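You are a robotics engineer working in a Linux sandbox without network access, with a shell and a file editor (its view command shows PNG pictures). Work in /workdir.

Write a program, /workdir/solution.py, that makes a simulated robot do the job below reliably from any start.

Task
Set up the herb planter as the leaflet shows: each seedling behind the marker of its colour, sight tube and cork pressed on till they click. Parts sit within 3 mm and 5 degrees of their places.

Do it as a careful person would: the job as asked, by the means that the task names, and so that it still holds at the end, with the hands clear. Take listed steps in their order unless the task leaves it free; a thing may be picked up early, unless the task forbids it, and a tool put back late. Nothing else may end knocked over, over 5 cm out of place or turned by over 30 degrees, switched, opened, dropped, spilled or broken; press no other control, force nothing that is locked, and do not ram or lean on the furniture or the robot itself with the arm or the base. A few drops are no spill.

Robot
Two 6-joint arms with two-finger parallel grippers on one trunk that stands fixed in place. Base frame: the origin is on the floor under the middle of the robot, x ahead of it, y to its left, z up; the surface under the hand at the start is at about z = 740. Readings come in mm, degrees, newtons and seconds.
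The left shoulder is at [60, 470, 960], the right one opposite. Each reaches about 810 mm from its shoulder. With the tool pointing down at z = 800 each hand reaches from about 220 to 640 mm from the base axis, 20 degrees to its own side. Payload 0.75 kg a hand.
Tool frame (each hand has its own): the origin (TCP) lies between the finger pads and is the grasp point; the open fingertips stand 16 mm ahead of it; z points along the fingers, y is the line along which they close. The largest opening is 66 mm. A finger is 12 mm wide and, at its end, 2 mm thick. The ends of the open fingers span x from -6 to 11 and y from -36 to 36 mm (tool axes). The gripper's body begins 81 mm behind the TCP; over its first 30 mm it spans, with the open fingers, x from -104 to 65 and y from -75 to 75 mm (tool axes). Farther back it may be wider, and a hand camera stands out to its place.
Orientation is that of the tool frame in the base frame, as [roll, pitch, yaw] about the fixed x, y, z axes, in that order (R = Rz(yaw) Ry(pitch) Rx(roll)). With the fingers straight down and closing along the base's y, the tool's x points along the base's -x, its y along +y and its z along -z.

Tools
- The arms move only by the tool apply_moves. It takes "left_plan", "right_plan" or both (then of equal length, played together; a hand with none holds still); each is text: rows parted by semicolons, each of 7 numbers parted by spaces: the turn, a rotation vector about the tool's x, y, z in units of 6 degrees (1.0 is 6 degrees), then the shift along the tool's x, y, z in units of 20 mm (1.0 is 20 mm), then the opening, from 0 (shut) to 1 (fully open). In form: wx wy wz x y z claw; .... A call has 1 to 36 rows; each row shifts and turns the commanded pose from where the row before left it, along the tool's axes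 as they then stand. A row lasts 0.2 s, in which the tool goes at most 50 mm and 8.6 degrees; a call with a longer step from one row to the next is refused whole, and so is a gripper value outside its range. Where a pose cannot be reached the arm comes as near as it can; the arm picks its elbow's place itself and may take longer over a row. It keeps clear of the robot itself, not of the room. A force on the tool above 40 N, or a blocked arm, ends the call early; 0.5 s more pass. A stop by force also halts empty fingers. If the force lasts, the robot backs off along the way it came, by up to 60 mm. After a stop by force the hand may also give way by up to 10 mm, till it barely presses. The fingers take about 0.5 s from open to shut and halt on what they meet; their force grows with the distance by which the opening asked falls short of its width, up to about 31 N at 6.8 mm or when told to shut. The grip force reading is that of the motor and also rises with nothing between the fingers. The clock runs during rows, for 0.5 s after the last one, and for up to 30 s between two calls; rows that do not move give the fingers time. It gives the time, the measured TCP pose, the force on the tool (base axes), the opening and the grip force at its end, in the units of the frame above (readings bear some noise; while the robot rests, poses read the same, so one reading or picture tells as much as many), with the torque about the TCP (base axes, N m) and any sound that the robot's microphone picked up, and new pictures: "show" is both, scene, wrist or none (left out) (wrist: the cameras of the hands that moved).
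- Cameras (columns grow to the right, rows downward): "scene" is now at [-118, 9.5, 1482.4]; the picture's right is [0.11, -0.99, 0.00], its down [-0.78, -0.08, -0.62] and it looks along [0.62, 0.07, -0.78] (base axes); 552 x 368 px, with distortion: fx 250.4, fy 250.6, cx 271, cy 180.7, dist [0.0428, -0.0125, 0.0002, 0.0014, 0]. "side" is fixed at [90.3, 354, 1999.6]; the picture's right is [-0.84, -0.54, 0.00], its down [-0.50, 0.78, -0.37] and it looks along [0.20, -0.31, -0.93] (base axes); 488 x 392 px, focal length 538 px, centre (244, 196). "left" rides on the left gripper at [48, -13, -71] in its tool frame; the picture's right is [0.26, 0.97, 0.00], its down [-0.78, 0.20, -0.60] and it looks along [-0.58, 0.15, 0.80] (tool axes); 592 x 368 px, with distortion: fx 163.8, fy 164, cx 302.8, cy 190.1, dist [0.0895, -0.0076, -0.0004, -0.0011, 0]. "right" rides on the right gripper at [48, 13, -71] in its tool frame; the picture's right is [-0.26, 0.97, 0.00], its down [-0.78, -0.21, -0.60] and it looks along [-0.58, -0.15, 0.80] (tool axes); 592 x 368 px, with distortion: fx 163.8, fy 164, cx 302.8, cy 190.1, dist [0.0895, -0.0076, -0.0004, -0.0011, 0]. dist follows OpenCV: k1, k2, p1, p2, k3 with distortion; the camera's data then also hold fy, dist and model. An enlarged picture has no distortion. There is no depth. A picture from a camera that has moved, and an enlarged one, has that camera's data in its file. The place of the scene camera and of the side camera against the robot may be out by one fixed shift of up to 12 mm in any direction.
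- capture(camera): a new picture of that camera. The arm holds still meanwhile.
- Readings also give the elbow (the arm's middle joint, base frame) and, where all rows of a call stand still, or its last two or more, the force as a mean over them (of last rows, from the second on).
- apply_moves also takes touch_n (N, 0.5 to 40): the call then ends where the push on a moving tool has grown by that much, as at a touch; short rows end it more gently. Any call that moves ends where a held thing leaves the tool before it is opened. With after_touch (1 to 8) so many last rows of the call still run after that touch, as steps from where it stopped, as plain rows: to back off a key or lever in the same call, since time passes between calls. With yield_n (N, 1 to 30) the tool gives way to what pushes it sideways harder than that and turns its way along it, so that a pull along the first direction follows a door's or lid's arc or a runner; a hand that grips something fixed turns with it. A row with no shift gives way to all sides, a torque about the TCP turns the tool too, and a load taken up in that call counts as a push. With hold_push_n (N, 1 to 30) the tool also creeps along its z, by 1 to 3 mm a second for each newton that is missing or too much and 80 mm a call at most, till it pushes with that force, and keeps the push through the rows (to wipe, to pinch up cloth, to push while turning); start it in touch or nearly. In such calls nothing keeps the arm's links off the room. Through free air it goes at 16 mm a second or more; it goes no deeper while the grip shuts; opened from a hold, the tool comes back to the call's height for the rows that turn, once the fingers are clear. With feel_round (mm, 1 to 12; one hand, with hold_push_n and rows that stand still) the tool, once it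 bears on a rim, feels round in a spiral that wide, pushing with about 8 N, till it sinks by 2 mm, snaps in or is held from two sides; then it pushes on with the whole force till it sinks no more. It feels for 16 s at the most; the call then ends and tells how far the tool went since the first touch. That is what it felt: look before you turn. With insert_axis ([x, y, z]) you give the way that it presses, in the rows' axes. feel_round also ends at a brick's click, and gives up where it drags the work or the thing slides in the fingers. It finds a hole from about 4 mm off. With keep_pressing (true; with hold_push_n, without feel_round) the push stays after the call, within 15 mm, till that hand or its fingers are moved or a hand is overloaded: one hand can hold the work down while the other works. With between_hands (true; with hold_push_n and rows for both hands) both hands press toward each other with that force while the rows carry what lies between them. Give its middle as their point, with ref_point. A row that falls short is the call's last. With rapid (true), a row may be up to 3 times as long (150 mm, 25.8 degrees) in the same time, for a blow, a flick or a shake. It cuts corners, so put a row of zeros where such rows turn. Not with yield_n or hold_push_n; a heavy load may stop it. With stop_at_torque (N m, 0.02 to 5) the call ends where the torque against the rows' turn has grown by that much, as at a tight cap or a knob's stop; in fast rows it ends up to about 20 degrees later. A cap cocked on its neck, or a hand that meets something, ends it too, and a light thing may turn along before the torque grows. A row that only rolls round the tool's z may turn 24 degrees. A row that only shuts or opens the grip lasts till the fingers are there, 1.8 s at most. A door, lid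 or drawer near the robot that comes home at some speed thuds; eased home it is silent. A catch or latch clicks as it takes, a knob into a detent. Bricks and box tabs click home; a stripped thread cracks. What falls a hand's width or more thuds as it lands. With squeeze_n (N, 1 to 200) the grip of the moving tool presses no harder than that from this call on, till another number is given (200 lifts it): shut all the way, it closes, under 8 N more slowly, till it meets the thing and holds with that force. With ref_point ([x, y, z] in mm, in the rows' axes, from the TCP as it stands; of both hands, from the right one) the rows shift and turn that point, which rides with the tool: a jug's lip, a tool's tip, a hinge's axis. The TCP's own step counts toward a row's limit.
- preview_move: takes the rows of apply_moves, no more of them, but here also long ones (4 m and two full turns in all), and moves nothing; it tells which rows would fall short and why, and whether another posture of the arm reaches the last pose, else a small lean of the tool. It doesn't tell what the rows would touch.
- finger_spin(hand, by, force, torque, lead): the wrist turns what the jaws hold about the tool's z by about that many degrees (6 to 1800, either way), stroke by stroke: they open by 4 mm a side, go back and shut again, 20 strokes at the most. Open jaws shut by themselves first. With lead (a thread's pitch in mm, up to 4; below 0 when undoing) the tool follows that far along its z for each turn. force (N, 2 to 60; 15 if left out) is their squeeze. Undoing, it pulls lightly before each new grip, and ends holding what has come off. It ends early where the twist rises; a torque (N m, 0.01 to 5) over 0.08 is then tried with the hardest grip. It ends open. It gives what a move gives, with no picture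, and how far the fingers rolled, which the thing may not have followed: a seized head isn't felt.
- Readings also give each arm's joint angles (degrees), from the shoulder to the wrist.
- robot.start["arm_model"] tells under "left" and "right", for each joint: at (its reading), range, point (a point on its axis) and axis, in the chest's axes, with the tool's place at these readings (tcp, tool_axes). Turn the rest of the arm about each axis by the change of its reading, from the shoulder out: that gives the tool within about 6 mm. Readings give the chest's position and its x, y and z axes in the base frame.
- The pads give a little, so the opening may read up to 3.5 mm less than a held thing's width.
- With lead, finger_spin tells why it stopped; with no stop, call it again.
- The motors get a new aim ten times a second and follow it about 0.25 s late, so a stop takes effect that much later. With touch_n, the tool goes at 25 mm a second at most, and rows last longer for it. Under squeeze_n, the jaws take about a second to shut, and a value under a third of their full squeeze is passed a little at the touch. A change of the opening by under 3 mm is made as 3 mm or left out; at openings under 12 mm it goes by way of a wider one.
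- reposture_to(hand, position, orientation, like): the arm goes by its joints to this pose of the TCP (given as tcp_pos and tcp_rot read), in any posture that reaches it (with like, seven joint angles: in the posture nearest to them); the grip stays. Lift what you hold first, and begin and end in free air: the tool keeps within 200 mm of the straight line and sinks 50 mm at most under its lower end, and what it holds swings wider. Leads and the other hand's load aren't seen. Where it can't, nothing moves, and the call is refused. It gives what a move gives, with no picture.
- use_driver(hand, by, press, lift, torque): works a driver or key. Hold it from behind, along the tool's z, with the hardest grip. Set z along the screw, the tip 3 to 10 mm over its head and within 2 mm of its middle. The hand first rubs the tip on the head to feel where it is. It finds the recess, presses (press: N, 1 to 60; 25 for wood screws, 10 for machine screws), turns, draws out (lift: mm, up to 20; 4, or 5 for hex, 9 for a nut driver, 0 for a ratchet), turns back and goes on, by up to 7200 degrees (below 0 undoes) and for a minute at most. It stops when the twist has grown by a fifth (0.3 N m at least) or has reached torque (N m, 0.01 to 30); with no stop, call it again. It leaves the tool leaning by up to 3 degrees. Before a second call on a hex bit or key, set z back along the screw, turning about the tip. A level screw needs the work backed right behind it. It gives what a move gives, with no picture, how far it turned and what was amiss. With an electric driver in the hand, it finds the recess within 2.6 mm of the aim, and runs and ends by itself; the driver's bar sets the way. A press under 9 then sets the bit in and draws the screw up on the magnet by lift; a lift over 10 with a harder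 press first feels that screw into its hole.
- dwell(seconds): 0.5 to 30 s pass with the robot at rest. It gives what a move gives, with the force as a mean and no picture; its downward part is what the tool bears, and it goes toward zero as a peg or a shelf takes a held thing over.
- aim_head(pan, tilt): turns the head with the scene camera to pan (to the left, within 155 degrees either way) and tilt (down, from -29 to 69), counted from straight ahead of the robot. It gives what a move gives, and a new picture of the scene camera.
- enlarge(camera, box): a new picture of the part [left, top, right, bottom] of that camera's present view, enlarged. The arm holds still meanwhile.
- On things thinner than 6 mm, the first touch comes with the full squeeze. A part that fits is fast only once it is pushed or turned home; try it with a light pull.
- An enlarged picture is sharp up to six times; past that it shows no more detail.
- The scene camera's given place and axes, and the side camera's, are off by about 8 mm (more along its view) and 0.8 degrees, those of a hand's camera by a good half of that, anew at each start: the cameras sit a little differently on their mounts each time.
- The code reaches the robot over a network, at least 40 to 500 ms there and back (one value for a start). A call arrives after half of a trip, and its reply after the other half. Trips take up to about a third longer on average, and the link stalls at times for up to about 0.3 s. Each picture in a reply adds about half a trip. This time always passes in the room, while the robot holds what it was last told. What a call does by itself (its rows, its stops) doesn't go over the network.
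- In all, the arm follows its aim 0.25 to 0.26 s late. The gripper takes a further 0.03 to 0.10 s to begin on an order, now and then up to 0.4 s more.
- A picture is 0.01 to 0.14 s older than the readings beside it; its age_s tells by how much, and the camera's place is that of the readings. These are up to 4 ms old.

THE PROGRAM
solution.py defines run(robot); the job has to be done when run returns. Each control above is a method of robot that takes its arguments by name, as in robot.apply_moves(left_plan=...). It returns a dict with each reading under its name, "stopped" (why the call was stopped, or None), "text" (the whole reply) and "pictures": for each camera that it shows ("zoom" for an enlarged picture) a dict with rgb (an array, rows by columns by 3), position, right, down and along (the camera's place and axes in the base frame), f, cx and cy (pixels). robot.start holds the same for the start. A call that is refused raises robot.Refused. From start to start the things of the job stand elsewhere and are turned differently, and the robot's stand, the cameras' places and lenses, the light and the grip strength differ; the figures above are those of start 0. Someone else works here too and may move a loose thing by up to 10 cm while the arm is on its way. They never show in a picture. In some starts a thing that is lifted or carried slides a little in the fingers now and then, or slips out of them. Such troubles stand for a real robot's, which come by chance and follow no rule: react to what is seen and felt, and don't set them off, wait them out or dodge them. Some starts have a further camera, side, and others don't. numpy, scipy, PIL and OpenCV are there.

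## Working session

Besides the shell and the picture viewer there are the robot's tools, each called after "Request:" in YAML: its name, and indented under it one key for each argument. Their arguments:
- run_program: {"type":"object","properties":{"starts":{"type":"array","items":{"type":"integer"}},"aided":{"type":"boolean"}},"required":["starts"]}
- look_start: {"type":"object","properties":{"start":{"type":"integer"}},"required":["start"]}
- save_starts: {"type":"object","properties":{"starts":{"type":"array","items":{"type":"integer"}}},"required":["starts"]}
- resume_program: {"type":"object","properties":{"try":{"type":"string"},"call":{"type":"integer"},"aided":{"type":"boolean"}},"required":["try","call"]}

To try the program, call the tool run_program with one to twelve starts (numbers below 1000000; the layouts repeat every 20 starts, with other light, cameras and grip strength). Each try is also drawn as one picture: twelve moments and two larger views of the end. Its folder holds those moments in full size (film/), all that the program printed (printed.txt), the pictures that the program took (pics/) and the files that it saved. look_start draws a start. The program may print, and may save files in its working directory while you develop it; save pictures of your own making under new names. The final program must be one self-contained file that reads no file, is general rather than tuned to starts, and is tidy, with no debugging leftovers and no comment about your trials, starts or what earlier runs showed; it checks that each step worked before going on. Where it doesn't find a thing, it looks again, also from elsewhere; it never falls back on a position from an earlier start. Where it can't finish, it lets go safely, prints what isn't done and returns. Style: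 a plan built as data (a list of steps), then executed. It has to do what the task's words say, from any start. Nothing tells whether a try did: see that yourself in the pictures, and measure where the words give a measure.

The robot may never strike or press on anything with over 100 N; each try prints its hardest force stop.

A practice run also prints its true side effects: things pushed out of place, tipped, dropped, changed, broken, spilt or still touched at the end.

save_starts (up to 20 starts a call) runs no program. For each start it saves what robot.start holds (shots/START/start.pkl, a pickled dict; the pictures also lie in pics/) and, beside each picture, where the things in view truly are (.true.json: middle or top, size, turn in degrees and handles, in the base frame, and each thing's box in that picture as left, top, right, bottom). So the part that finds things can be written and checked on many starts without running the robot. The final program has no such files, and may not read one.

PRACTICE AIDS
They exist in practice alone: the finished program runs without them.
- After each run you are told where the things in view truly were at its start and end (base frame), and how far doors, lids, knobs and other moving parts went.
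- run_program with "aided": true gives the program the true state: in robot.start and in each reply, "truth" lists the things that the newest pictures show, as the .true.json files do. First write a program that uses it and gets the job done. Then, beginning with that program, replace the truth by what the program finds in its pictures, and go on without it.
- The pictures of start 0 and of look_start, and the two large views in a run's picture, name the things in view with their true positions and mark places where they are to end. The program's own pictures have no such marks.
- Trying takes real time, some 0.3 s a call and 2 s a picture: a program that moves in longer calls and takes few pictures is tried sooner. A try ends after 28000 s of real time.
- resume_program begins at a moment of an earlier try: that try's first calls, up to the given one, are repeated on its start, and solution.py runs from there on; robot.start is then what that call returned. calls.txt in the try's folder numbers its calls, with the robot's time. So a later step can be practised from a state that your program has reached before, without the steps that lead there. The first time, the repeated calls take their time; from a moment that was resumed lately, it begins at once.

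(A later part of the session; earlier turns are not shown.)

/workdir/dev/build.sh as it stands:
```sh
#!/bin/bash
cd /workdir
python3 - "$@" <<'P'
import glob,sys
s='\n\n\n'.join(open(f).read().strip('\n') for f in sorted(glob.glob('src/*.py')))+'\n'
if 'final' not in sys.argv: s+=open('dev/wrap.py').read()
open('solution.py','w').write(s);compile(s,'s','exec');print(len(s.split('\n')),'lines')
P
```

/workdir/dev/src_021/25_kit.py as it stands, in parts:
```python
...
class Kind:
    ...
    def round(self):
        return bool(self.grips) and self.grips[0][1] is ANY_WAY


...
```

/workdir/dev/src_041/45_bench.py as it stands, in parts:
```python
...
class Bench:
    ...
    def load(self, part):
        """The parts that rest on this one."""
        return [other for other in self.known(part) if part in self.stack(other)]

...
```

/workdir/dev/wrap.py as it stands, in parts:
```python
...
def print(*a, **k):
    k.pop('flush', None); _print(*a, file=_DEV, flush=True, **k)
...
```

```bash
cd /workdir; cat > dev/drift2.py <<'E'
import pickle,sys,glob,numpy as np
for d in sorted(sum((glob.glob('/workdir/runs/'+a) for a in sys.argv[1:]),[])):
    try: L=pickle.load(open(d+'/log.pkl','rb'))
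    except OSError: continue
    last=None; out=[]
    steps=[(int(l.split()[0][1:]),' '.join(l.split()[1:3])) for l in open(d+'/dev.txt') if ' PUT ' in l or 'PRESS' in l or 'FETCH' in l]
    for e in L:
        for q in e['truth'] or ():
            if 'trough' in q['name']:
                c=np.r_[q['centre'][:2],q['yaw']]
                if last is None: first=c
                if last is not None and np.abs(c-last).max()>0.5: out.append('#%s %s %s'%(e['calls'][0],[s for n,s in steps if n<=(e['calls'][0] or 0)][-1:],(c-first).round(1).tolist()))
                last=c
    if out: print(d[14:],' | '.join(out))
E
python3 dev/drift2.py '032*' '036*' '039*' '040*' | cut -c1-600
```

```text
032_start188 #396 ['PUT parsley'] [1.0, 0.0, 0.0]
032_start190 #474 ['PUT stop'] [-1.0, 0.0, 0.0]
036_start241 #401 ['PUT parsley'] [0.0, 1.0, 0.0] | #433 ['PUT basil'] [0.0, 0.0, 0.0]
036_start246 #651 ['PUT chives'] [-1.0, 1.0, 0.0]
036_start250 #592 ['PUT chives'] [0.0, -1.0, 0.0]
036_start252 #234 ['PUT cork'] [1.0, 0.0, 0.0] | #288 ['PUT basil'] [1.0, -1.0, 0.0] | #394 ['PUT parsley'] [1.0, 0.0, 0.0] | #426 ['PUT basil'] [1.0, -1.0, 0.0] | #529 ['PUT basil'] [0.0, 0.0, 0.0]
036_start254 #105 ['PUT deck'] [1.0, 0.0, 0.0] | #233 ['FETCH pot'] [0.0, 0.0, 0.0] | #277 ['PUT basil'] [1.0, 0.0, 0.0] | #388 ['PUT parsley'] [1.0, 1.0, 0.0]
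036_start257 #330 ['PUT chives'] [1.0, 0.0, 0.0] | #579 ['PUT chives'] [1.0, -1.0, 0.0] | #617 ['PUT parsley'] [0.0, -1.0, 0.0]
036_start259 #207 ['PUT sight'] [1.0, 0.0, 0.0] | #650 ['PUT basil'] [0.0, 0.0, 0.0]
036_start268 #299 ['FETCH pot'] [1.0, 0.0, 0.0] | #374 ['PUT chives'] [0.0, 0.0, 0.0] | #382 ['PUT chives'] [1.0, 0.0, 0.0] | #552 ['PUT basil'] [0.0, 0.0, 0.0]
036_start270 #400 ['PUT basil'] [1.0, 0.0, 0.0] | #503 ['PUT basil'] [0.0, 0.0, 0.0]
039_start330 #393 ['PUT basil'] [1.0, 0.0, 0.0] | #487 ['PUT basil'] [0.0, 0.0, 0.0] | #501 ['PUT basil'] [-1.0, 0.0, 0.0] | #506 ['PUT basil'] [0.0, 0.0, 0.0] | #549 ['PUT chives'] [-1.0, 0.0, 0.0]
039_start331 #522 ['PUT basil'] [1.0, 0.0, 0.0] | #600 ['PUT stop'] [0.0, 0.0, 0.0] | #625 ['PUT basil'] [-3.0, 2.0, -1.0] | #643 ['PUT basil'] [-2.0, 2.0, -1.0]
039_start334 #390 ['PUT parsley'] [0.0, 1.0, 0.0] | #519 ['PUT chives'] [0.0, 0.0, 0.0]
039_start336 #195 ['PUT sight'] [1.0, 0.0, 0.0]
039_start338 #243 ['PUT sight'] [1.0, 0.0, 0.0]
039_start339 #727 ['PUT parsley'] [0.0, -1.0, 0.0]
039_start346 #438 ['PUT basil'] [1.0, 0.0, 0.0] | #599 ['PUT chives'] [0.0, -1.0, 0.0]
039_start366 #733 ['PUT chives'] [-9.0, -4.0, -2.0]
040_start326 #152 ['PUT stop'] [1.0, 0.0, 0.0]
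040_start346 #668 ['PUT basil'] [1.0, 0.0, 0.0] | #678 ['PUT basil'] [0.0, 0.0, 0.0] | #765 ['PUT parsley'] [1.0, 0.0, 0.0]
040_start366 #119 ['PUT deck'] [1.0, 0.0, 0.0] | #138 ['FETCH tube'] [0.0, 0.0, 0.0] | #156 ['PUT sight'] [1.0, 0.0, 0.0] | #254 ['FETCH pot'] [0.0, 0.0, 0.0] | #281 ['PUT basil'] [1.0, 0.0, 0.0] | #284 ['PUT basil'] [0.0, 0.0, 0.0]
```

```bash
cd /workdir; cp solution.py dev/final_041.py; dev/build.sh; cat dev/opt.json
```

```text
2405 lines
{}
```

Request:
run_program:
  starts: [418,414,416,412,374,378,343,347,348,349,351,352]
  aided: true

```text
start 418: the program ran to its end; ended at 942 s after 616 calls; force stops 0; side effects: none; picture: runs/042_start418/film.png
truly, at the start (base frame, mm): level float middle [390.0, 95.0, 785.0], turned -90.0 degrees; bamboo deck middle [394.0, -105.0, 763.0], turned -90.0 degrees; slotted plant pot middle [305.0, 90.0, 771.0], turned -90.0 degrees; basil seedling middle [305.0, -223.0, 790.0], turned -90.0 degrees; basil marker middle [530.0, -310.0, 779.0], turned -90.0 degrees; slotted plant pot middle [305.0, 7.0, 771.0], turned -90.0 degrees; chives seedling middle [305.0, -293.0, 797.0], turned -90.0 degrees; chives marker middle [390.0, -310.0, 779.0], turned -90.0 degrees; slotted plant pot middle [305.0, -76.0, 771.0], turned -90.0 degrees; parsley seedling middle [305.0, -153.0, 787.0], turned -90.0 degrees; parsley marker middle [460.0, -310.0, 779.0], turned -90.0 degrees; clear sight tube middle [535.0, 95.0, 774.0], turned -90.0 degrees; cork stopper middle [465.0, 97.0, 765.0], turned -90.0 degrees; potting board middle [430.0, -105.0, 754.0], turned -90.0 degrees; blue planter trough middle [503.0, -105.0, 777.0], turned -90.0 degrees; breakfast tray middle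 [438.0, 294.0, 756.0], turned -90.0 degrees
truly, at the end (base frame, mm): level float middle [510.0, 18.0, 792.0], turned -100.0 degrees; bamboo deck middle [512.0, -105.0, 807.0], turned -90.0 degrees; slotted plant pot middle [512.0, -34.0, 805.0], turned -113.0 degrees; basil seedling middle [512.0, -33.0, 828.0], turned -26.0 degrees; basil marker middle [466.0, -35.0, 807.0], turned -89.0 degrees; slotted plant pot middle [513.0, -105.0, 805.0], turned -113.0 degrees; chives seedling middle [513.0, -105.0, 835.0], turned -52.0 degrees; chives marker middle [467.0, -105.0, 807.0], turned -90.0 degrees; slotted plant pot middle [512.0, -174.0, 805.0], turned -91.0 degrees; parsley seedling middle [513.0, -175.0, 825.0], turned -106.0 degrees; parsley marker middle [467.0, -174.0, 807.0], turned -90.0 degrees; clear sight tube middle [512.0, 18.0, 835.0], turned -101.0 degrees; cork stopper middle [512.0, -228.0, 813.0], turned 180.0 degrees; knurled gland nut middle [333.0, -425.0, 747.0], turned -90.0 degrees; knurled gland nut middle [402.0, -425.0, 747.0], turned -90.0 degrees; knurled gland nut middle [471.0, -425.0, 747.0], turned -90.0 degrees

start 414: the program ran to its end; ended at 971 s after 604 calls; force stops 0; side effects: none; picture: runs/042_start414/film.png
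truly, at the start (base frame, mm): level float middle [390.0, 95.0, 785.0], turned -90.0 degrees; bamboo deck middle [394.0, -105.0, 763.0], turned -90.0 degrees; slotted plant pot middle [305.0, 90.0, 771.0], turned -90.0 degrees; basil seedling middle [305.0, -223.0, 790.0], turned -90.0 degrees; basil marker middle [530.0, -310.0, 779.0], turned -90.0 degrees; slotted plant pot middle [305.0, 7.0, 771.0], turned -90.0 degrees; chives seedling middle [305.0, -293.0, 797.0], turned -90.0 degrees; chives marker middle [390.0, -310.0, 779.0], turned -90.0 degrees; slotted plant pot middle [305.0, -76.0, 771.0], turned -90.0 degrees; parsley seedling middle [305.0, -153.0, 787.0], turned -90.0 degrees; parsley marker middle [460.0, -310.0, 779.0], turned -90.0 degrees; clear sight tube middle [535.0, 95.0, 774.0], turned -90.0 degrees; cork stopper middle [465.0, 97.0, 765.0], turned -90.0 degrees; gauze strainer middle [534.0, -422.0, 768.0], turned -90.0 degrees; knurled gland nut middle [402.0, -425.0, 747.0], turned -90.0 degrees; knurled gland nut middle [471.0, -425.0, 747.0], turned -90.0 degrees
truly, at the end (base frame, mm): level float middle [510.0, 18.0, 792.0], turned -105.0 degrees; bamboo deck middle [511.0, -105.0, 807.0], turned -90.0 degrees; slotted plant pot middle [511.0, -35.0, 805.0], turned -106.0 degrees; basil seedling middle [512.0, -34.0, 828.0], turned -34.0 degrees; basil marker middle [466.0, -35.0, 807.0], turned -90.0 degrees; slotted plant pot middle [511.0, -105.0, 805.0], turned -109.0 degrees; chives seedling middle [512.0, -105.0, 835.0], turned -55.0 degrees; chives marker middle [466.0, -105.0, 807.0], turned -91.0 degrees; slotted plant pot middle [512.0, -175.0, 805.0], turned -100.0 degrees; parsley seedling middle [512.0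, -175.0, 825.0], turned -105.0 degrees; parsley marker middle [466.0, -175.0, 807.0], turned -90.0 degrees; clear sight tube middle [510.0, 18.0, 835.0], turned -100.0 degrees; cork stopper middle [511.0, -228.0, 813.0], turned -20.0 degrees; knurled gland nut middle [333.0, -425.0, 747.0], turned -90.0 degrees; knurled gland nut middle [402.0, -425.0, 747.0], turned -90.0 degrees; knurled gland nut middle [471.0, -425.0, 747.0], turned -90.0 degrees

start 416: the program ran to its end; ended at 994 s after 609 calls; force stops 0; side effects: none; picture: runs/042_start416/film.png
truly, at the start (base frame, mm): level float middle [440.0, 145.0, 785.0], turned -90.0 degrees; bamboo deck middle [444.0, -55.0, 763.0], turned -90.0 degrees; slotted plant pot middle [355.0, 140.0, 771.0], turned -90.0 degrees; basil seedling middle [355.0, -173.0, 790.0], turned -90.0 degrees; basil marker middle [580.0, -260.0, 779.0], turned -90.0 degrees; slotted plant pot middle [355.0, 57.0, 771.0], turned -90.0 degrees; chives seedling middle [355.0, -243.0, 797.0], turned -90.0 degrees; chives marker middle [440.0, -260.0, 779.0], turned -90.0 degrees; slotted plant pot middle [355.0, -26.0, 771.0], turned -90.0 degrees; parsley seedling middle [355.0, -103.0, 787.0], turned -90.0 degrees; parsley marker middle [510.0, -260.0, 779.0], turned -90.0 degrees; clear sight tube middle [585.0, 145.0, 774.0], turned -90.0 degrees; cork stopper middle [515.0, 147.0, 765.0], turned -90.0 degrees; potting board middle [480.0, -55.0, 754.0], turned -90.0 degrees; blue planter trough middle [553.0, -55.0, 777.0], turned -90.0 degrees; knurled gland nut middle [383.0, -375.0, 747.0], turned -90.0 degrees
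truly, at the end (base frame, mm): level float middle [561.0, 68.0, 792.0], turned -79.0 degrees; bamboo deck middle [561.0, -55.0, 807.0], turned -90.0 degrees; slotted plant pot middle [562.0, 15.0, 805.0], turned -119.0 degrees; basil seedling middle [562.0, 14.0, 828.0], turned -94.0 degrees; basil marker middle [517.0, 16.0, 807.0], turned -89.0 degrees; slotted plant pot middle [561.0, -55.0, 805.0], turned -107.0 degrees; chives seedling middle [560.0, -55.0, 835.0], turned -135.0 degrees; chives marker middle [516.0, -55.0, 807.0], turned -90.0 degrees; slotted plant pot middle [562.0, -124.0, 805.0], turned -90.0 degrees; parsley seedling middle [562.0, -123.0, 825.0], turned -115.0 degrees; parsley marker middle [516.0, -125.0, 807.0], turned -90.0 degrees; clear sight tube middle [562.0, 68.0, 835.0], turned -91.0 degrees; cork stopper middle [561.0, -178.0, 813.0], turned -153.0 degrees; knurled gland nut middle [383.0, -375.0, 747.0], turned -90.0 degrees; knurled gland nut middle [452.0, -375.0, 747.0], turned -90.0 degrees; green index cap middle [362.0, -552.0, 747.0], turned -90.0 degrees

start 412: the program ran to its end; ended at 1112 s after 645 calls; force stops 0; side effects: none; picture: runs/042_start412/film.png
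truly, at the start (base frame, mm): level float middle [440.0, 245.0, 785.0], turned -90.0 degrees; bamboo deck middle [444.0, 45.0, 763.0], turned -90.0 degrees; slotted plant pot middle [355.0, 240.0, 771.0], turned -90.0 degrees; basil seedling middle [355.0, -73.0, 790.0], turned -90.0 degrees; basil marker middle [580.0, -160.0, 779.0], turned -90.0 degrees; slotted plant pot middle [355.0, 157.0, 771.0], turned -90.0 degrees; chives seedling middle [355.0, -143.0, 797.0], turned -90.0 degrees; chives marker middle [440.0, -160.0, 779.0], turned -90.0 degrees; slotted plant pot middle [355.0, 74.0, 771.0], turned -90.0 degrees; parsley seedling middle [355.0, -3.0, 787.0], turned -90.0 degrees; parsley marker middle [510.0, -160.0, 779.0], turned -90.0 degrees; clear sight tube middle [585.0, 245.0, 774.0], turned -90.0 degrees; cork stopper middle [515.0, 247.0, 765.0], turned -90.0 degrees; breakfast tray middle [488.0, 444.0, 756.0], turned -90.0 degrees; blue planter trough middle [553.0, 45.0, 777.0], turned -90.0 degrees; potting board middle [480.0, 45.0, 754.0], turned -90.0 degrees
truly, at the end (base frame, mm): level float middle [561.0, 167.0, 792.0], turned -88.0 degrees; bamboo deck middle [560.0, 44.0, 807.0], turned -90.0 degrees; slotted plant pot middle [561.0, 113.0, 805.0], turned -138.0 degrees; basil seedling middle [562.0, 113.0, 828.0], turned -93.0 degrees; basil marker middle [516.0, 115.0, 807.0], turned -92.0 degrees; slotted plant pot middle [561.0, 44.0, 805.0], turned -139.0 degrees; chives seedling middle [561.0, 44.0, 835.0], turned -39.0 degrees; chives marker middle [517.0, 45.0, 807.0], turned -90.0 degrees; slotted plant pot middle [560.0, -25.0, 805.0], turned -26.0 degrees; parsley seedling middle [561.0, -25.0, 825.0], turned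 -63.0 degrees; parsley marker middle [516.0, -25.0, 807.0], turned -90.0 degrees; clear sight tube middle [560.0, 167.0, 835.0], turned -102.0 degrees; cork stopper middle [560.0, -79.0, 813.0], turned -155.0 degrees; green index cap middle [362.0, -452.0, 747.0], turned -90.0 degrees; red index cap middle [362.0, -512.0, 747.0], turned -90.0 degrees; knurled gland nut middle [383.0, -275.0, 747.0], turned -90.0 degrees

start 374: the program ran to its end; ended at 1188 s after 765 calls; force stops 0; side effects: none; picture: runs/042_start374/film.png
truly, at the start (base frame, mm): level float middle [390.0, 95.0, 785.0], turned -90.0 degrees; bamboo deck middle [394.0, -105.0, 763.0], turned -90.0 degrees; slotted plant pot middle [305.0, 90.0, 771.0], turned -90.0 degrees; basil seedling middle [305.0, -223.0, 790.0], turned -90.0 degrees; basil marker middle [530.0, -310.0, 779.0], turned -90.0 degrees; slotted plant pot middle [305.0, 7.0, 771.0], turned -90.0 degrees; chives seedling middle [305.0, -293.0, 797.0], turned -90.0 degrees; chives marker middle [390.0, -310.0, 779.0], turned -90.0 degrees; slotted plant pot middle [305.0, -76.0, 771.0], turned -90.0 degrees; parsley seedling middle [305.0, -153.0, 787.0], turned -90.0 degrees; parsley marker middle [460.0, -310.0, 779.0], turned -90.0 degrees; clear sight tube middle [535.0, 95.0, 774.0], turned -90.0 degrees; cork stopper middle [465.0, 97.0, 765.0], turned -90.0 degrees; potting board middle [430.0, -105.0, 754.0], turned -90.0 degrees; knurled gland nut middle [333.0, -425.0, 747.0], turned -90.0 degrees; knurled gland nut middle [402.0, -425.0, 747.0], turned -90.0 degrees
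truly, at the end (base frame, mm): level float middle [512.0, 19.0, 792.0], turned -107.0 degrees; bamboo deck middle [510.0, -105.0, 807.0], turned -90.0 degrees; slotted plant pot middle [511.0, -34.0, 805.0], turned -110.0 degrees; basil seedling middle [511.0, -35.0, 828.0], turned -35.0 degrees; basil marker middle [467.0, -34.0, 807.0], turned -90.0 degrees; slotted plant pot middle [511.0, -104.0, 805.0], turned -108.0 degrees; chives seedling middle [511.0, -104.0, 835.0], turned -101.0 degrees; chives marker middle [467.0, -104.0, 807.0], turned -89.0 degrees; slotted plant pot middle [510.0, -175.0, 805.0], turned -97.0 degrees; parsley seedling middle [511.0, -174.0, 825.0], turned -106.0 degrees; parsley marker middle [466.0, -175.0, 807.0], turned -90.0 degrees; clear sight tube middle [511.0, 18.0, 835.0], turned -99.0 degrees; cork stopper middle [510.0, -228.0, 813.0], turned -20.0 degrees; knurled gland nut middle [333.0, -425.0, 747.0], turned -90.0 degrees; knurled gland nut middle [402.0, -425.0, 747.0], turned -90.0 degrees; breakfast tray middle [438.0, 294.0, 756.0], turned -90.0 degrees

start 378: the program ran to its end; ended at 1006 s after 596 calls; force stops 0; side effects: none; picture: runs/042_start378/film.png
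truly, at the start (base frame, mm): level float middle [390.0, 95.0, 785.0], turned -90.0 degrees; bamboo deck middle [394.0, -105.0, 763.0], turned -90.0 degrees; slotted plant pot middle [305.0, 90.0, 771.0], turned -90.0 degrees; basil seedling middle [305.0, -223.0, 790.0], turned -90.0 degrees; basil marker middle [530.0, -310.0, 779.0], turned -90.0 degrees; slotted plant pot middle [305.0, 7.0, 771.0], turned -90.0 degrees; chives seedling middle [305.0, -293.0, 797.0], turned -90.0 degrees; chives marker middle [390.0, -310.0, 779.0], turned -90.0 degrees; slotted plant pot middle [305.0, -76.0, 771.0], turned -90.0 degrees; parsley seedling middle [305.0, -153.0, 787.0], turned -90.0 degrees; parsley marker middle [460.0, -310.0, 779.0], turned -90.0 degrees; clear sight tube middle [535.0, 95.0, 774.0], turned -90.0 degrees; cork stopper middle [465.0, 97.0, 765.0], turned -90.0 degrees; gauze strainer middle [534.0, -422.0, 768.0], turned -90.0 degrees; knurled gland nut middle [471.0, -425.0, 747.0], turned -90.0 degrees; knurled gland nut middle [402.0, -425.0, 747.0], turned -90.0 degrees
truly, at the end (base frame, mm): level float middle [510.0, 18.0, 792.0], turned -101.0 degrees; bamboo deck middle [511.0, -104.0, 807.0], turned -90.0 degrees; slotted plant pot middle [511.0, -34.0, 805.0], turned -107.0 degrees; basil seedling middle [511.0, -34.0, 828.0], turned -28.0 degrees; basil marker middle [465.0, -35.0, 807.0], turned -89.0 degrees; slotted plant pot middle [512.0, -103.0, 805.0], turned -112.0 degrees; chives seedling middle [512.0, -103.0, 835.0], turned -49.0 degrees; chives marker middle [465.0, -105.0, 807.0], turned -90.0 degrees; slotted plant pot middle [512.0, -174.0, 805.0], turned -91.0 degrees; parsley seedling middle [512.0,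 -174.0, 825.0], turned -106.0 degrees; parsley marker middle [466.0, -174.0, 807.0], turned -90.0 degrees; clear sight tube middle [511.0, 19.0, 835.0], turned -91.0 degrees; cork stopper middle [511.0, -227.0, 813.0], turned -160.0 degrees; knurled gland nut middle [333.0, -425.0, 747.0], turned -90.0 degrees; knurled gland nut middle [402.0, -425.0, 747.0], turned -90.0 degrees; knurled gland nut middle [471.0, -425.0, 747.0], turned -90.0 degrees

start 343: the program ran to its end; ended at 904 s after 584 calls; force stops 0; side effects: none; picture: runs/042_start343/film.png
truly, at the start (base frame, mm): level float middle [390.0, 145.0, 785.0], turned -90.0 degrees; bamboo deck middle [394.0, -55.0, 763.0], turned -90.0 degrees; slotted plant pot middle [305.0, 140.0, 771.0], turned -90.0 degrees; basil seedling middle [305.0, -173.0, 790.0], turned -90.0 degrees; basil marker middle [530.0, -260.0, 779.0], turned -90.0 degrees; slotted plant pot middle [305.0, 57.0, 771.0], turned -90.0 degrees; chives seedling middle [305.0, -243.0, 797.0], turned -90.0 degrees; chives marker middle [390.0, -260.0, 779.0], turned -90.0 degrees; slotted plant pot middle [305.0, -26.0, 771.0], turned -90.0 degrees; parsley seedling middle [305.0, -103.0, 787.0], turned -90.0 degrees; parsley marker middle [460.0, -260.0, 779.0], turned -90.0 degrees; clear sight tube middle [535.0, 145.0, 774.0], turned -90.0 degrees; cork stopper middle [465.0, 147.0, 765.0], turned -90.0 degrees; potting board middle [430.0, -55.0, 754.0], turned -90.0 degrees; blue planter trough middle [503.0, -55.0, 777.0], turned -90.0 degrees; knurled gland nut middle [333.0, -375.0, 747.0], turned -90.0 degrees
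truly, at the end (base frame, mm): level float middle [510.0, 67.0, 792.0], turned -89.0 degrees; bamboo deck middle [510.0, -56.0, 807.0], turned -90.0 degrees; slotted plant pot middle [509.0, 14.0, 805.0], turned -110.0 degrees; basil seedling middle [509.0, 14.0, 828.0], turned -85.0 degrees; basil marker middle [466.0, 15.0, 807.0], turned -90.0 degrees; slotted plant pot middle [510.0, -56.0, 805.0], turned -111.0 degrees; chives seedling middle [509.0, -57.0, 835.0], turned -46.0 degrees; chives marker middle [465.0, -56.0, 807.0], turned -90.0 degrees; slotted plant pot middle [510.0, -125.0, 805.0], turned -91.0 degrees; parsley seedling middle [511.0, -125.0, 825.0], turned -107.0 degrees; parsley marker middle [466.0, -125.0, 807.0], turned -90.0 degrees; clear sight tube middle [510.0, 67.0, 835.0], turned -100.0 degrees; cork stopper middle [510.0, -179.0, 813.0], turned -174.0 degrees; knurled gland nut middle [333.0, -375.0, 747.0], turned -90.0 degrees; knurled gland nut middle [402.0, -375.0, 747.0], turned -90.0 degrees; green index cap middle [312.0, -552.0, 747.0], turned -90.0 degrees

start 347: the program ran to its end; ended at 932 s after 553 calls; force stops 0; side effects: none; picture: runs/042_start347/film.png
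truly, at the start (base frame, mm): level float middle [390.0, 195.0, 785.0], turned -90.0 degrees; bamboo deck middle [394.0, -5.0, 763.0], turned -90.0 degrees; slotted plant pot middle [305.0, 190.0, 771.0], turned -90.0 degrees; basil seedling middle [305.0, -123.0, 790.0], turned -90.0 degrees; basil marker middle [530.0, -210.0, 779.0], turned -90.0 degrees; slotted plant pot middle [305.0, 107.0, 771.0], turned -90.0 degrees; chives seedling middle [305.0, -193.0, 797.0], turned -90.0 degrees; chives marker middle [390.0, -210.0, 779.0], turned -90.0 degrees; slotted plant pot middle [305.0, 24.0, 771.0], turned -90.0 degrees; parsley seedling middle [305.0, -53.0, 787.0], turned -90.0 degrees; parsley marker middle [460.0, -210.0, 779.0], turned -90.0 degrees; clear sight tube middle [535.0, 195.0, 774.0], turned -90.0 degrees; cork stopper middle [465.0, 197.0, 765.0], turned -90.0 degrees; knurled gland nut middle [402.0, -325.0, 747.0], turned -90.0 degrees; knurled gland nut middle [333.0, -325.0, 747.0], turned -90.0 degrees; knurled gland nut middle [471.0, -325.0, 747.0], turned -90.0 degrees
truly, at the end (base frame, mm): level float middle [510.0, 117.0, 792.0], turned -90.0 degrees; bamboo deck middle [510.0, -6.0, 807.0], turned -90.0 degrees; slotted plant pot middle [510.0, 64.0, 805.0], turned -120.0 degrees; basil seedling middle [510.0, 63.0, 828.0], turned -85.0 degrees; basil marker middle [466.0, 65.0, 807.0], turned -89.0 degrees; slotted plant pot middle [510.0, -7.0, 805.0], turned -111.0 degrees; chives seedling middle [510.0, -7.0, 835.0], turned -35.0 degrees; chives marker middle [465.0, -6.0, 807.0], turned -90.0 degrees; slotted plant pot middle [510.0, -76.0, 805.0], turned -101.0 degrees; parsley seedling middle [510.0, -75.0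, 825.0], turned -106.0 degrees; parsley marker middle [466.0, -75.0, 807.0], turned -90.0 degrees; clear sight tube middle [510.0, 117.0, 835.0], turned -101.0 degrees; cork stopper middle [510.0, -129.0, 813.0], turned -169.0 degrees; knurled gland nut middle [333.0, -325.0, 747.0], turned -90.0 degrees; green index cap middle [312.0, -502.0, 747.0], turned -90.0 degrees; knurled gland nut middle [402.0, -325.0, 747.0], turned -90.0 degrees

start 348: the program ran to its end; ended at 1023 s after 609 calls; force stops 0; side effects: none; picture: runs/042_start348/film.png
truly, at the start (base frame, mm): level float middle [440.0, 145.0, 785.0], turned -90.0 degrees; bamboo deck middle [444.0, -55.0, 763.0], turned -90.0 degrees; slotted plant pot middle [355.0, 140.0, 771.0], turned -90.0 degrees; basil seedling middle [355.0, -173.0, 790.0], turned -90.0 degrees; basil marker middle [580.0, -260.0, 779.0], turned -90.0 degrees; slotted plant pot middle [355.0, 57.0, 771.0], turned -90.0 degrees; chives seedling middle [355.0, -243.0, 797.0], turned -90.0 degrees; chives marker middle [440.0, -260.0, 779.0], turned -90.0 degrees; slotted plant pot middle [355.0, -26.0, 771.0], turned -90.0 degrees; parsley seedling middle [355.0, -103.0, 787.0], turned -90.0 degrees; parsley marker middle [510.0, -260.0, 779.0], turned -90.0 degrees; clear sight tube middle [585.0, 145.0, 774.0], turned -90.0 degrees; cork stopper middle [515.0, 147.0, 765.0], turned -90.0 degrees; knurled gland nut middle [383.0, -375.0, 747.0], turned -90.0 degrees; potting board middle [480.0, -55.0, 754.0], turned -90.0 degrees; breakfast tray middle [488.0, 344.0, 756.0], turned -90.0 degrees
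truly, at the end (base frame, mm): level float middle [561.0, 68.0, 792.0], turned -74.0 degrees; bamboo deck middle [561.0, -54.0, 807.0], turned -90.0 degrees; slotted plant pot middle [562.0, 17.0, 805.0], turned -90.0 degrees; basil seedling middle [562.0, 17.0, 828.0], turned -94.0 degrees; basil marker middle [516.0, 15.0, 807.0], turned -90.0 degrees; slotted plant pot middle [562.0, -53.0, 805.0], turned -119.0 degrees; chives seedling middle [562.0, -54.0, 835.0], turned -174.0 degrees; chives marker middle [516.0, -54.0, 807.0], turned -90.0 degrees; slotted plant pot middle [562.0, -123.0, 805.0], turned -89.0 degrees; parsley seedling middle [562.0, -123.0, 825.0], turned -105.0 degrees; parsley marker middle [516.0, -125.0, 807.0], turned -90.0 degrees; clear sight tube middle [561.0, 69.0, 835.0], turned -91.0 degrees; cork stopper middle [562.0, -177.0, 813.0], turned 177.0 degrees; knurled gland nut middle [383.0, -375.0, 747.0], turned -90.0 degrees; knurled gland nut middle [452.0, -375.0, 747.0], turned -90.0 degrees; green index cap middle [362.0, -552.0, 747.0], turned -90.0 degrees

start 349: the program ran to its end; ended at 1104 s after 576 calls; force stops 0; side effects: none; picture: runs/042_start349/film.png
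truly, at the start (base frame, mm): level float middle [390.0, 145.0, 785.0], turned -90.0 degrees; bamboo deck middle [394.0, -55.0, 763.0], turned -90.0 degrees; slotted plant pot middle [305.0, 140.0, 771.0], turned -90.0 degrees; basil seedling middle [305.0, -173.0, 790.0], turned -90.0 degrees; basil marker middle [530.0, -260.0, 779.0], turned -90.0 degrees; slotted plant pot middle [305.0, 57.0, 771.0], turned -90.0 degrees; chives seedling middle [305.0, -243.0, 797.0], turned -90.0 degrees; chives marker middle [390.0, -260.0, 779.0], turned -90.0 degrees; slotted plant pot middle [305.0, -26.0, 771.0], turned -90.0 degrees; parsley seedling middle [305.0, -103.0, 787.0], turned -90.0 degrees; parsley marker middle [460.0, -260.0, 779.0], turned -90.0 degrees; clear sight tube middle [535.0, 145.0, 774.0], turned -90.0 degrees; cork stopper middle [465.0, 147.0, 765.0], turned -90.0 degrees; knurled gland nut middle [402.0, -375.0, 747.0], turned -90.0 degrees; knurled gland nut middle [471.0, -375.0, 747.0], turned -90.0 degrees; gauze strainer middle [534.0, -372.0, 768.0], turned -90.0 degrees
truly, at the end (base frame, mm): level float middle [510.0, 68.0, 792.0], turned -80.0 degrees; bamboo deck middle [511.0, -56.0, 807.0], turned -90.0 degrees; slotted plant pot middle [511.0, 14.0, 805.0], turned -110.0 degrees; basil seedling middle [511.0, 14.0, 828.0], turned -99.0 degrees; basil marker middle [465.0, 14.0, 807.0], turned -89.0 degrees; slotted plant pot middle [512.0, -56.0, 805.0], turned -109.0 degrees; chives seedling middle [512.0, -56.0, 835.0], turned -124.0 degrees; chives marker middle [466.0, -56.0, 807.0], turned -90.0 degrees; slotted plant pot middle [511.0, -126.0, 805.0], turned -100.0 degrees; parsley seedling middle [512.0, -126.0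, 825.0], turned -105.0 degrees; parsley marker middle [466.0, -126.0, 807.0], turned -90.0 degrees; clear sight tube middle [510.0, 67.0, 835.0], turned -99.0 degrees; cork stopper middle [511.0, -179.0, 813.0], turned -175.0 degrees; knurled gland nut middle [333.0, -375.0, 747.0], turned -90.0 degrees; knurled gland nut middle [402.0, -375.0, 747.0], turned -90.0 degrees; green index cap middle [312.0, -552.0, 747.0], turned -90.0 degrees

start 351: the program ran to its end; ended at 681 s after 277 calls; force stops 0; side effects: none; picture: runs/042_start351/film.png
truly, at the start (base frame, mm): level float middle [440.0, 195.0, 785.0], turned -90.0 degrees; bamboo deck middle [444.0, -5.0, 763.0], turned -90.0 degrees; slotted plant pot middle [355.0, 190.0, 771.0], turned -90.0 degrees; basil seedling middle [355.0, -123.0, 790.0], turned -90.0 degrees; basil marker middle [580.0, -210.0, 779.0], turned -90.0 degrees; slotted plant pot middle [355.0, 107.0, 771.0], turned -90.0 degrees; chives seedling middle [355.0, -193.0, 797.0], turned -90.0 degrees; chives marker middle [440.0, -210.0, 779.0], turned -90.0 degrees; slotted plant pot middle [355.0, 24.0, 771.0], turned -90.0 degrees; parsley seedling middle [355.0, -53.0, 787.0], turned -90.0 degrees; parsley marker middle [510.0, -210.0, 779.0], turned -90.0 degrees; clear sight tube middle [585.0, 195.0, 774.0], turned -90.0 degrees; cork stopper middle [515.0, 197.0, 765.0], turned -90.0 degrees; potting board middle [480.0, -5.0, 754.0], turned -90.0 degrees; knurled gland nut middle [383.0, -325.0, 747.0], turned -90.0 degrees; blue planter trough middle [553.0, -5.0, 777.0], turned -90.0 degrees
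truly, at the end (base frame, mm): level float middle [440.0, 195.0, 785.0], turned -90.0 degrees; bamboo deck middle [444.0, -5.0, 763.0], turned -90.0 degrees; slotted plant pot middle [355.0, 190.0, 771.0], turned -90.0 degrees; basil seedling middle [355.0, -123.0, 790.0], turned -90.0 degrees; basil marker middle [580.0, -210.0, 779.0], turned -90.0 degrees; slotted plant pot middle [355.0, 107.0, 771.0], turned -90.0 degrees; chives seedling middle [355.0, -193.0, 797.0], turned -90.0 degrees; chives marker middle [440.0, -210.0, 779.0], turned -90.0 degrees; slotted plant pot middle [355.0, 24.0, 771.0], turned -90.0 degrees; parsley seedling middle [355.0, -53.0, 787.0], turned -90.0 degrees; parsley marker middle [510.0, -210.0, 779.0], turned -90.0 degrees; clear sight tube middle [585.0, 195.0, 774.0], turned -90.0 degrees; cork stopper middle [515.0, 197.0, 765.0], turned -90.0 degrees; knurled gland nut middle [383.0, -325.0, 747.0], turned -90.0 degrees; green index cap middle [362.0, -502.0, 747.0], turned -90.0 degrees; knurled gland nut middle [452.0, -325.0, 747.0], turned -90.0 degrees

start 352: the program ran to its end; ended at 1090 s after 636 calls; force stops 0; side effects: none; picture: runs/042_start352/film.png
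truly, at the start (base frame, mm): level float middle [440.0, 245.0, 785.0], turned -90.0 degrees; bamboo deck middle [444.0, 45.0, 763.0], turned -90.0 degrees; slotted plant pot middle [355.0, 240.0, 771.0], turned -90.0 degrees; basil seedling middle [355.0, -73.0, 790.0], turned -90.0 degrees; basil marker middle [580.0, -160.0, 779.0], turned -90.0 degrees; slotted plant pot middle [355.0, 157.0, 771.0], turned -90.0 degrees; chives seedling middle [355.0, -143.0, 797.0], turned -90.0 degrees; chives marker middle [440.0, -160.0, 779.0], turned -90.0 degrees; slotted plant pot middle [355.0, 74.0, 771.0], turned -90.0 degrees; parsley seedling middle [355.0, -3.0, 787.0], turned -90.0 degrees; parsley marker middle [510.0, -160.0, 779.0], turned -90.0 degrees; clear sight tube middle [585.0, 245.0, 774.0], turned -90.0 degrees; cork stopper middle [515.0, 247.0, 765.0], turned -90.0 degrees; knurled gland nut middle [383.0, -275.0, 747.0], turned -90.0 degrees; knurled gland nut middle [452.0, -275.0, 747.0], turned -90.0 degrees; potting board middle [480.0, 45.0, 754.0], turned -90.0 degrees
truly, at the end (base frame, mm): level float middle [560.0, 167.0, 792.0], turned -80.0 degrees; bamboo deck middle [561.0, 45.0, 807.0], turned -90.0 degrees; slotted plant pot middle [561.0, 115.0, 805.0], turned -139.0 degrees; basil seedling middle [561.0, 114.0, 828.0], turned -94.0 degrees; basil marker middle [516.0, 114.0, 807.0], turned -91.0 degrees; slotted plant pot middle [561.0, 45.0, 805.0], turned -150.0 degrees; chives seedling middle [561.0, 44.0, 835.0], turned -45.0 degrees; chives marker middle [517.0, 45.0, 807.0], turned -90.0 degrees; slotted plant pot middle [562.0, -24.0, 805.0], turned -50.0 degrees; parsley seedling middle [562.0, -24.0, 825.0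], turned -65.0 degrees; parsley marker middle [516.0, -26.0, 807.0], turned -89.0 degrees; clear sight tube middle [560.0, 168.0, 835.0], turned -100.0 degrees; cork stopper middle [561.0, -78.0, 813.0], turned -165.0 degrees; green index cap middle [362.0, -452.0, 747.0], turned -90.0 degrees; red index cap middle [362.0, -512.0, 747.0], turned -90.0 degrees; knurled gland nut middle [383.0, -275.0, 747.0], turned -90.0 degrees
```

```bash
cd /workdir; head -40 runs/042_start351/dev.txt | cut -c1-220; grep -c . runs/042_start351/dev.txt; grep Trouble runs/042_start351/dev.txt | sort | uniq -c; ls runs/042_start351/pics | head -30; N=8 dev/tr '042*' | grep -v "survey missing \[\]" | cut -c1-160 | head -70
```

```text
#7 survey missing [] 
#13     fit0 cal left d=[  3.3  -2.  -12.3   2.9  -1.8  -3.9] 0.40 | ?deck 199/0.10 | ?parsley marker 49/0.27 | ?tube 88/0.31 | ?cork 30/0.05
#13     fit0 cal left d=[ -8.3 -18.2   7.1   3.   -0.2  -1.3] 0.32 | ?deck 292/0.09 | ?chives marker 33/0.12 | ?parsley marker 40/0.27 | ?tube 72/0.20 | ?cork 68/0.20
#13     fit0 cal left d=[ 0.3 -9.9 -5.8  1.3  0.1  1.8] 0.26 | ?board 204/0.16 | ?deck 109/0.05 | ?chives marker 37/0.24 | ?tube 92/0.00 | ?cork 23/0.00
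#13 calibrated left [ 48.8 -13.  -71. ] 0.61 true-read [-0.  0.  0. -0. -0. -0.]
Trouble: the left camera does not find the kit
#17 survey missing [] 
#23     fit0 cal left d=[ -8.2 -14.2   5.4   3.   -1.    3.1] 0.41 | ?deck 207/0.14 | ?tube 68/0.30 | ?cork 85/0.05
#23     fit0 cal left d=[  1.3 -11.4  -3.3   1.8   1.1   1.6] 0.29 | ?board 268/0.27 | ?deck 103/0.13 | ?parsley marker 48/0.23 | ?tube 96/0.00 | ?cork 22/0.11
#23     fit0 cal left d=[  0.5  12.3 -11.2  -1.5  -1.8  -3.4] 0.43 | ?deck 155/0.08 | ?chives marker 23/0.20 | ?tube 88/0.16 | ?cork 45/0.03
#23 calibrated left [ 48.8 -13.  -71. ] 0.64 true-read [-0.  0. -0. -0. -0.  0.]
Trouble: the left camera does not find the kit
#27 survey missing [] 
#33     fit0 cal left d=[  6.3   8.2 -10.3  -1.4   0.1  -4.3] 0.40 | ?deck 165/0.08 | ?chives marker 29/0.11 | ?parsley marker 44/0.27 | ?tube 90/0.24 | ?cork 41/0.18
#33     fit0 cal left d=[-31.9 -15.9  18.1   4.4  -2.3   1.7] 0.36 | ?deck 361/0.07 | ?chives marker 37/0.20 | ?parsley marker 41/0.34 | ?cork 76/0.03
#33     fit0 cal left d=[ -7.3 -18.4   4.7   1.4  -0.5   3.7] 0.33 | ?deck 198/0.13 | ?parsley marker 48/0.35 | ?cork 88/0.01
#33 calibrated left [ 48.8 -13.  -71. ] 0.63 true-read [-0.  0. -0. -0. -0. -0.]
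Trouble: the left camera does not find the kit
#37 survey missing [] 
#43     fit0 cal left d=[-4.9  2.4 -6.5  3.4 -2.1 -3.3] 0.35 | ?deck 248/0.07 | ?parsley marker 47/0.29 | ?tube 81/0.02 | ?cork 51/0.01
#43     fit0 cal left d=[  5.5 -10.9   1.2   1.2   1.5   1.6] 0.27 | ?board 262/0.11 | ?deck 85/0.12 | ?chives marker 31/0.14 | ?parsley marker 47/0.31 | ?tube 98/0.03
#43     fit0 cal left d=[ -5.7 -14.1  -1.2   1.9  -1.9   0.5] 0.39 | ?deck 186/0.17 | ?tube 72/0.07 | ?cork 88/0.17
#43 calibrated left [ 48.8 -13.  -71. ] 0.62 true-read [-0.  0. -0. -0. -0. -0.]
Trouble: the left camera does not find the kit
#47 survey missing [] 
#53     fit0 cal left d=[ 1.2 15.9 -7.9 -0.2 -0.9 -0.8] 0.35 | ?board 223/0.32 | ?deck 145/0.09 | ?chives marker 25/0.04 | ?tube 91/0.10
#53     fit0 cal left d=[ 5.4  2.8 -8.5  3.  -0.9 -5.1] 0.40 | ?deck 204/0.11 | ?parsley marker 46/0.34 | ?tube 84/0.05 | ?cork 28/0.13
#53     fit0 cal left d=[ -0.8  -3.8 -10.1  -0.9  -1.6   0.9] 0.22 | ?trough 796/0.28 | ?board 192/0.11 | ?deck 86/0.14 | ?chives marker 29/0.23 | ?parsley marker 47/0.28 | ?tube 102/0.00
#53 calibrated left [ 48.8 -13.  -71. ] 0.63 true-read [-0.  0. -0. -0. -0. -0.]
Trouble: the left camera does not find the kit
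#57 survey missing [] 
#63     fit0 cal left d=[  4.7  -2.5 -11.    3.2  -1.   -4.1] 0.36 | ?deck 203/0.06 | ?parsley marker 47/0.24 | ?tube 89/0.14 | ?cork 33/0.04
#63     fit0 cal left d=[-12.9 -17.    4.5   3.   -1.5  -0.4] 0.34 | ?deck 300/0.08 | ?chives marker 25/0.20 | ?parsley marker 43/0.34 | ?tube 70/0.15 | ?cork 82/0.07
#63     fit0 cal left d=[ -2.4  -0.7 -10.3   0.4  -1.2  -0.3] 0.50 | ?deck 144/0.17 | ?parsley marker 49/0.14
#63 calibrated left [ 48.8 -13.  -71. ] 0.61 true-read [-0.  0. -0. -0. -0. -0.]
Trouble: the left camera does not find the kit
#67 survey missing [] 
#73     fit0 cal left d=[-5.7 -0.4 -4.   4.2 -1.5  2.6] 0.40 | ?deck 151/0.10 | ?tube 69/0.14 | ?cork 96/0.06
#73     fit0 cal left d=[-34.7 -17.7  16.4   4.4  -2.4   2.8] 0.36 | ?deck 377/0.06 | ?chives marker 23/0.18 | ?parsley marker 43/0.27 | ?cork 76/0.01
#73     fit0 cal left d=[-18.5 -12.8  -8.3  -0.9  -5.5   2.8] 0.25 | ?board 198/0.12 | ?deck 124/0.11 | ?chives marker 41/0.08 | ?parsley marker 49/0.24 | ?tube 83/0.00 | ?cork 36/0.02
181
     27 Trouble: the left camera does not find the kit
000_left.json
000_left.png
000_right.json
000_right.png
000_scene.json
000_scene.png
000_side.json
000_side.png
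004_scene.json
004_scene.png
005_zoom.json
005_zoom.png
006_scene.json
006_scene.png
007_zoom.json
007_zoom.png
008_zoom.json
008_zoom.png
011_left.json
011_left.png
013_left.json
013_left.png
016_left.json
016_left.png
019_scene.json
019_scene.png
020_zoom.json
020_zoom.png
021_zoom.json
021_zoom.png
== 042_start343
The planter is set up.
#584 END real 1924s cpu 308s
== 042_start347
The planter is set up.
#553 END real 1872s cpu 300s
== 042_start348
The planter is set up.
#609 END real 2015s cpu 313s
== 042_start349
The planter is set up.
#576 END real 2012s cpu 307s
== 042_start351
Trouble: the left camera does not find the kit
Not done: float, deck, sight tube, cork, basil pot, chives pot, parsley pot, parsley seedling, basil seedling, chives seedling, basil marker, chives marker, par
#277 END real 1290s cpu 291s
== 042_start352
The planter is set up.
#636 END real 2139s cpu 343s
== 042_start374
Trouble: the right hand cannot reach that far
#124 survey missing ['deck'] 
 #459 ['stopped in row 8 (right hand): the held thing left the tool; the commanded pose is now the measured one']
#459 SLIP pot at [304.3 22.4 781.6] from [302.8 21.1 752. ] ['move', 'fetch', 'advance'] F [-0.5 0.5 -3. ]
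Trouble: the pot has slipped out of the right hand
#468 search pot 0.96/0r 0.29/0r 0.29/0r 0.24/0r 
== 042_start378
The planter is set up.
#596 END real 1973s cpu 299s
== 042_start412
The planter is set up.
#645 END real 2185s cpu 358s
== 042_start414
 #85 ['stopped in row 6 (right hand): the held thing left the tool; the commanded pose is now the measured one']
#85 SLIP deck at [ 405.7 -110.4 854.5] from [ 397.3 -113.5 752. ] ['travel', 'arrive', 'put'] F [1.8 2.1 0. ]
Trouble: the deck has slipped out of the right hand
#91 search deck 1.0/0a 1.0/0a 0.99/0r 0.6/0r 
The planter is set up.
#604 END real 1986s cpu 325s
== 042_start416
Trouble: the right camera does not show the cork where it was
#206 search cork 0.95/0r 0.59/0r 0.46/0r 0.45/0r 
The planter is set up.
#609 END real 2004s cpu 333s
== 042_start418
Trouble: the right camera does not show the deck where it was
#71 search deck 0.98/0r 0.63/0r 0.55/0r 0.46/0r 
The planter is set up.
#616 END real 1985s cpu 319s
```

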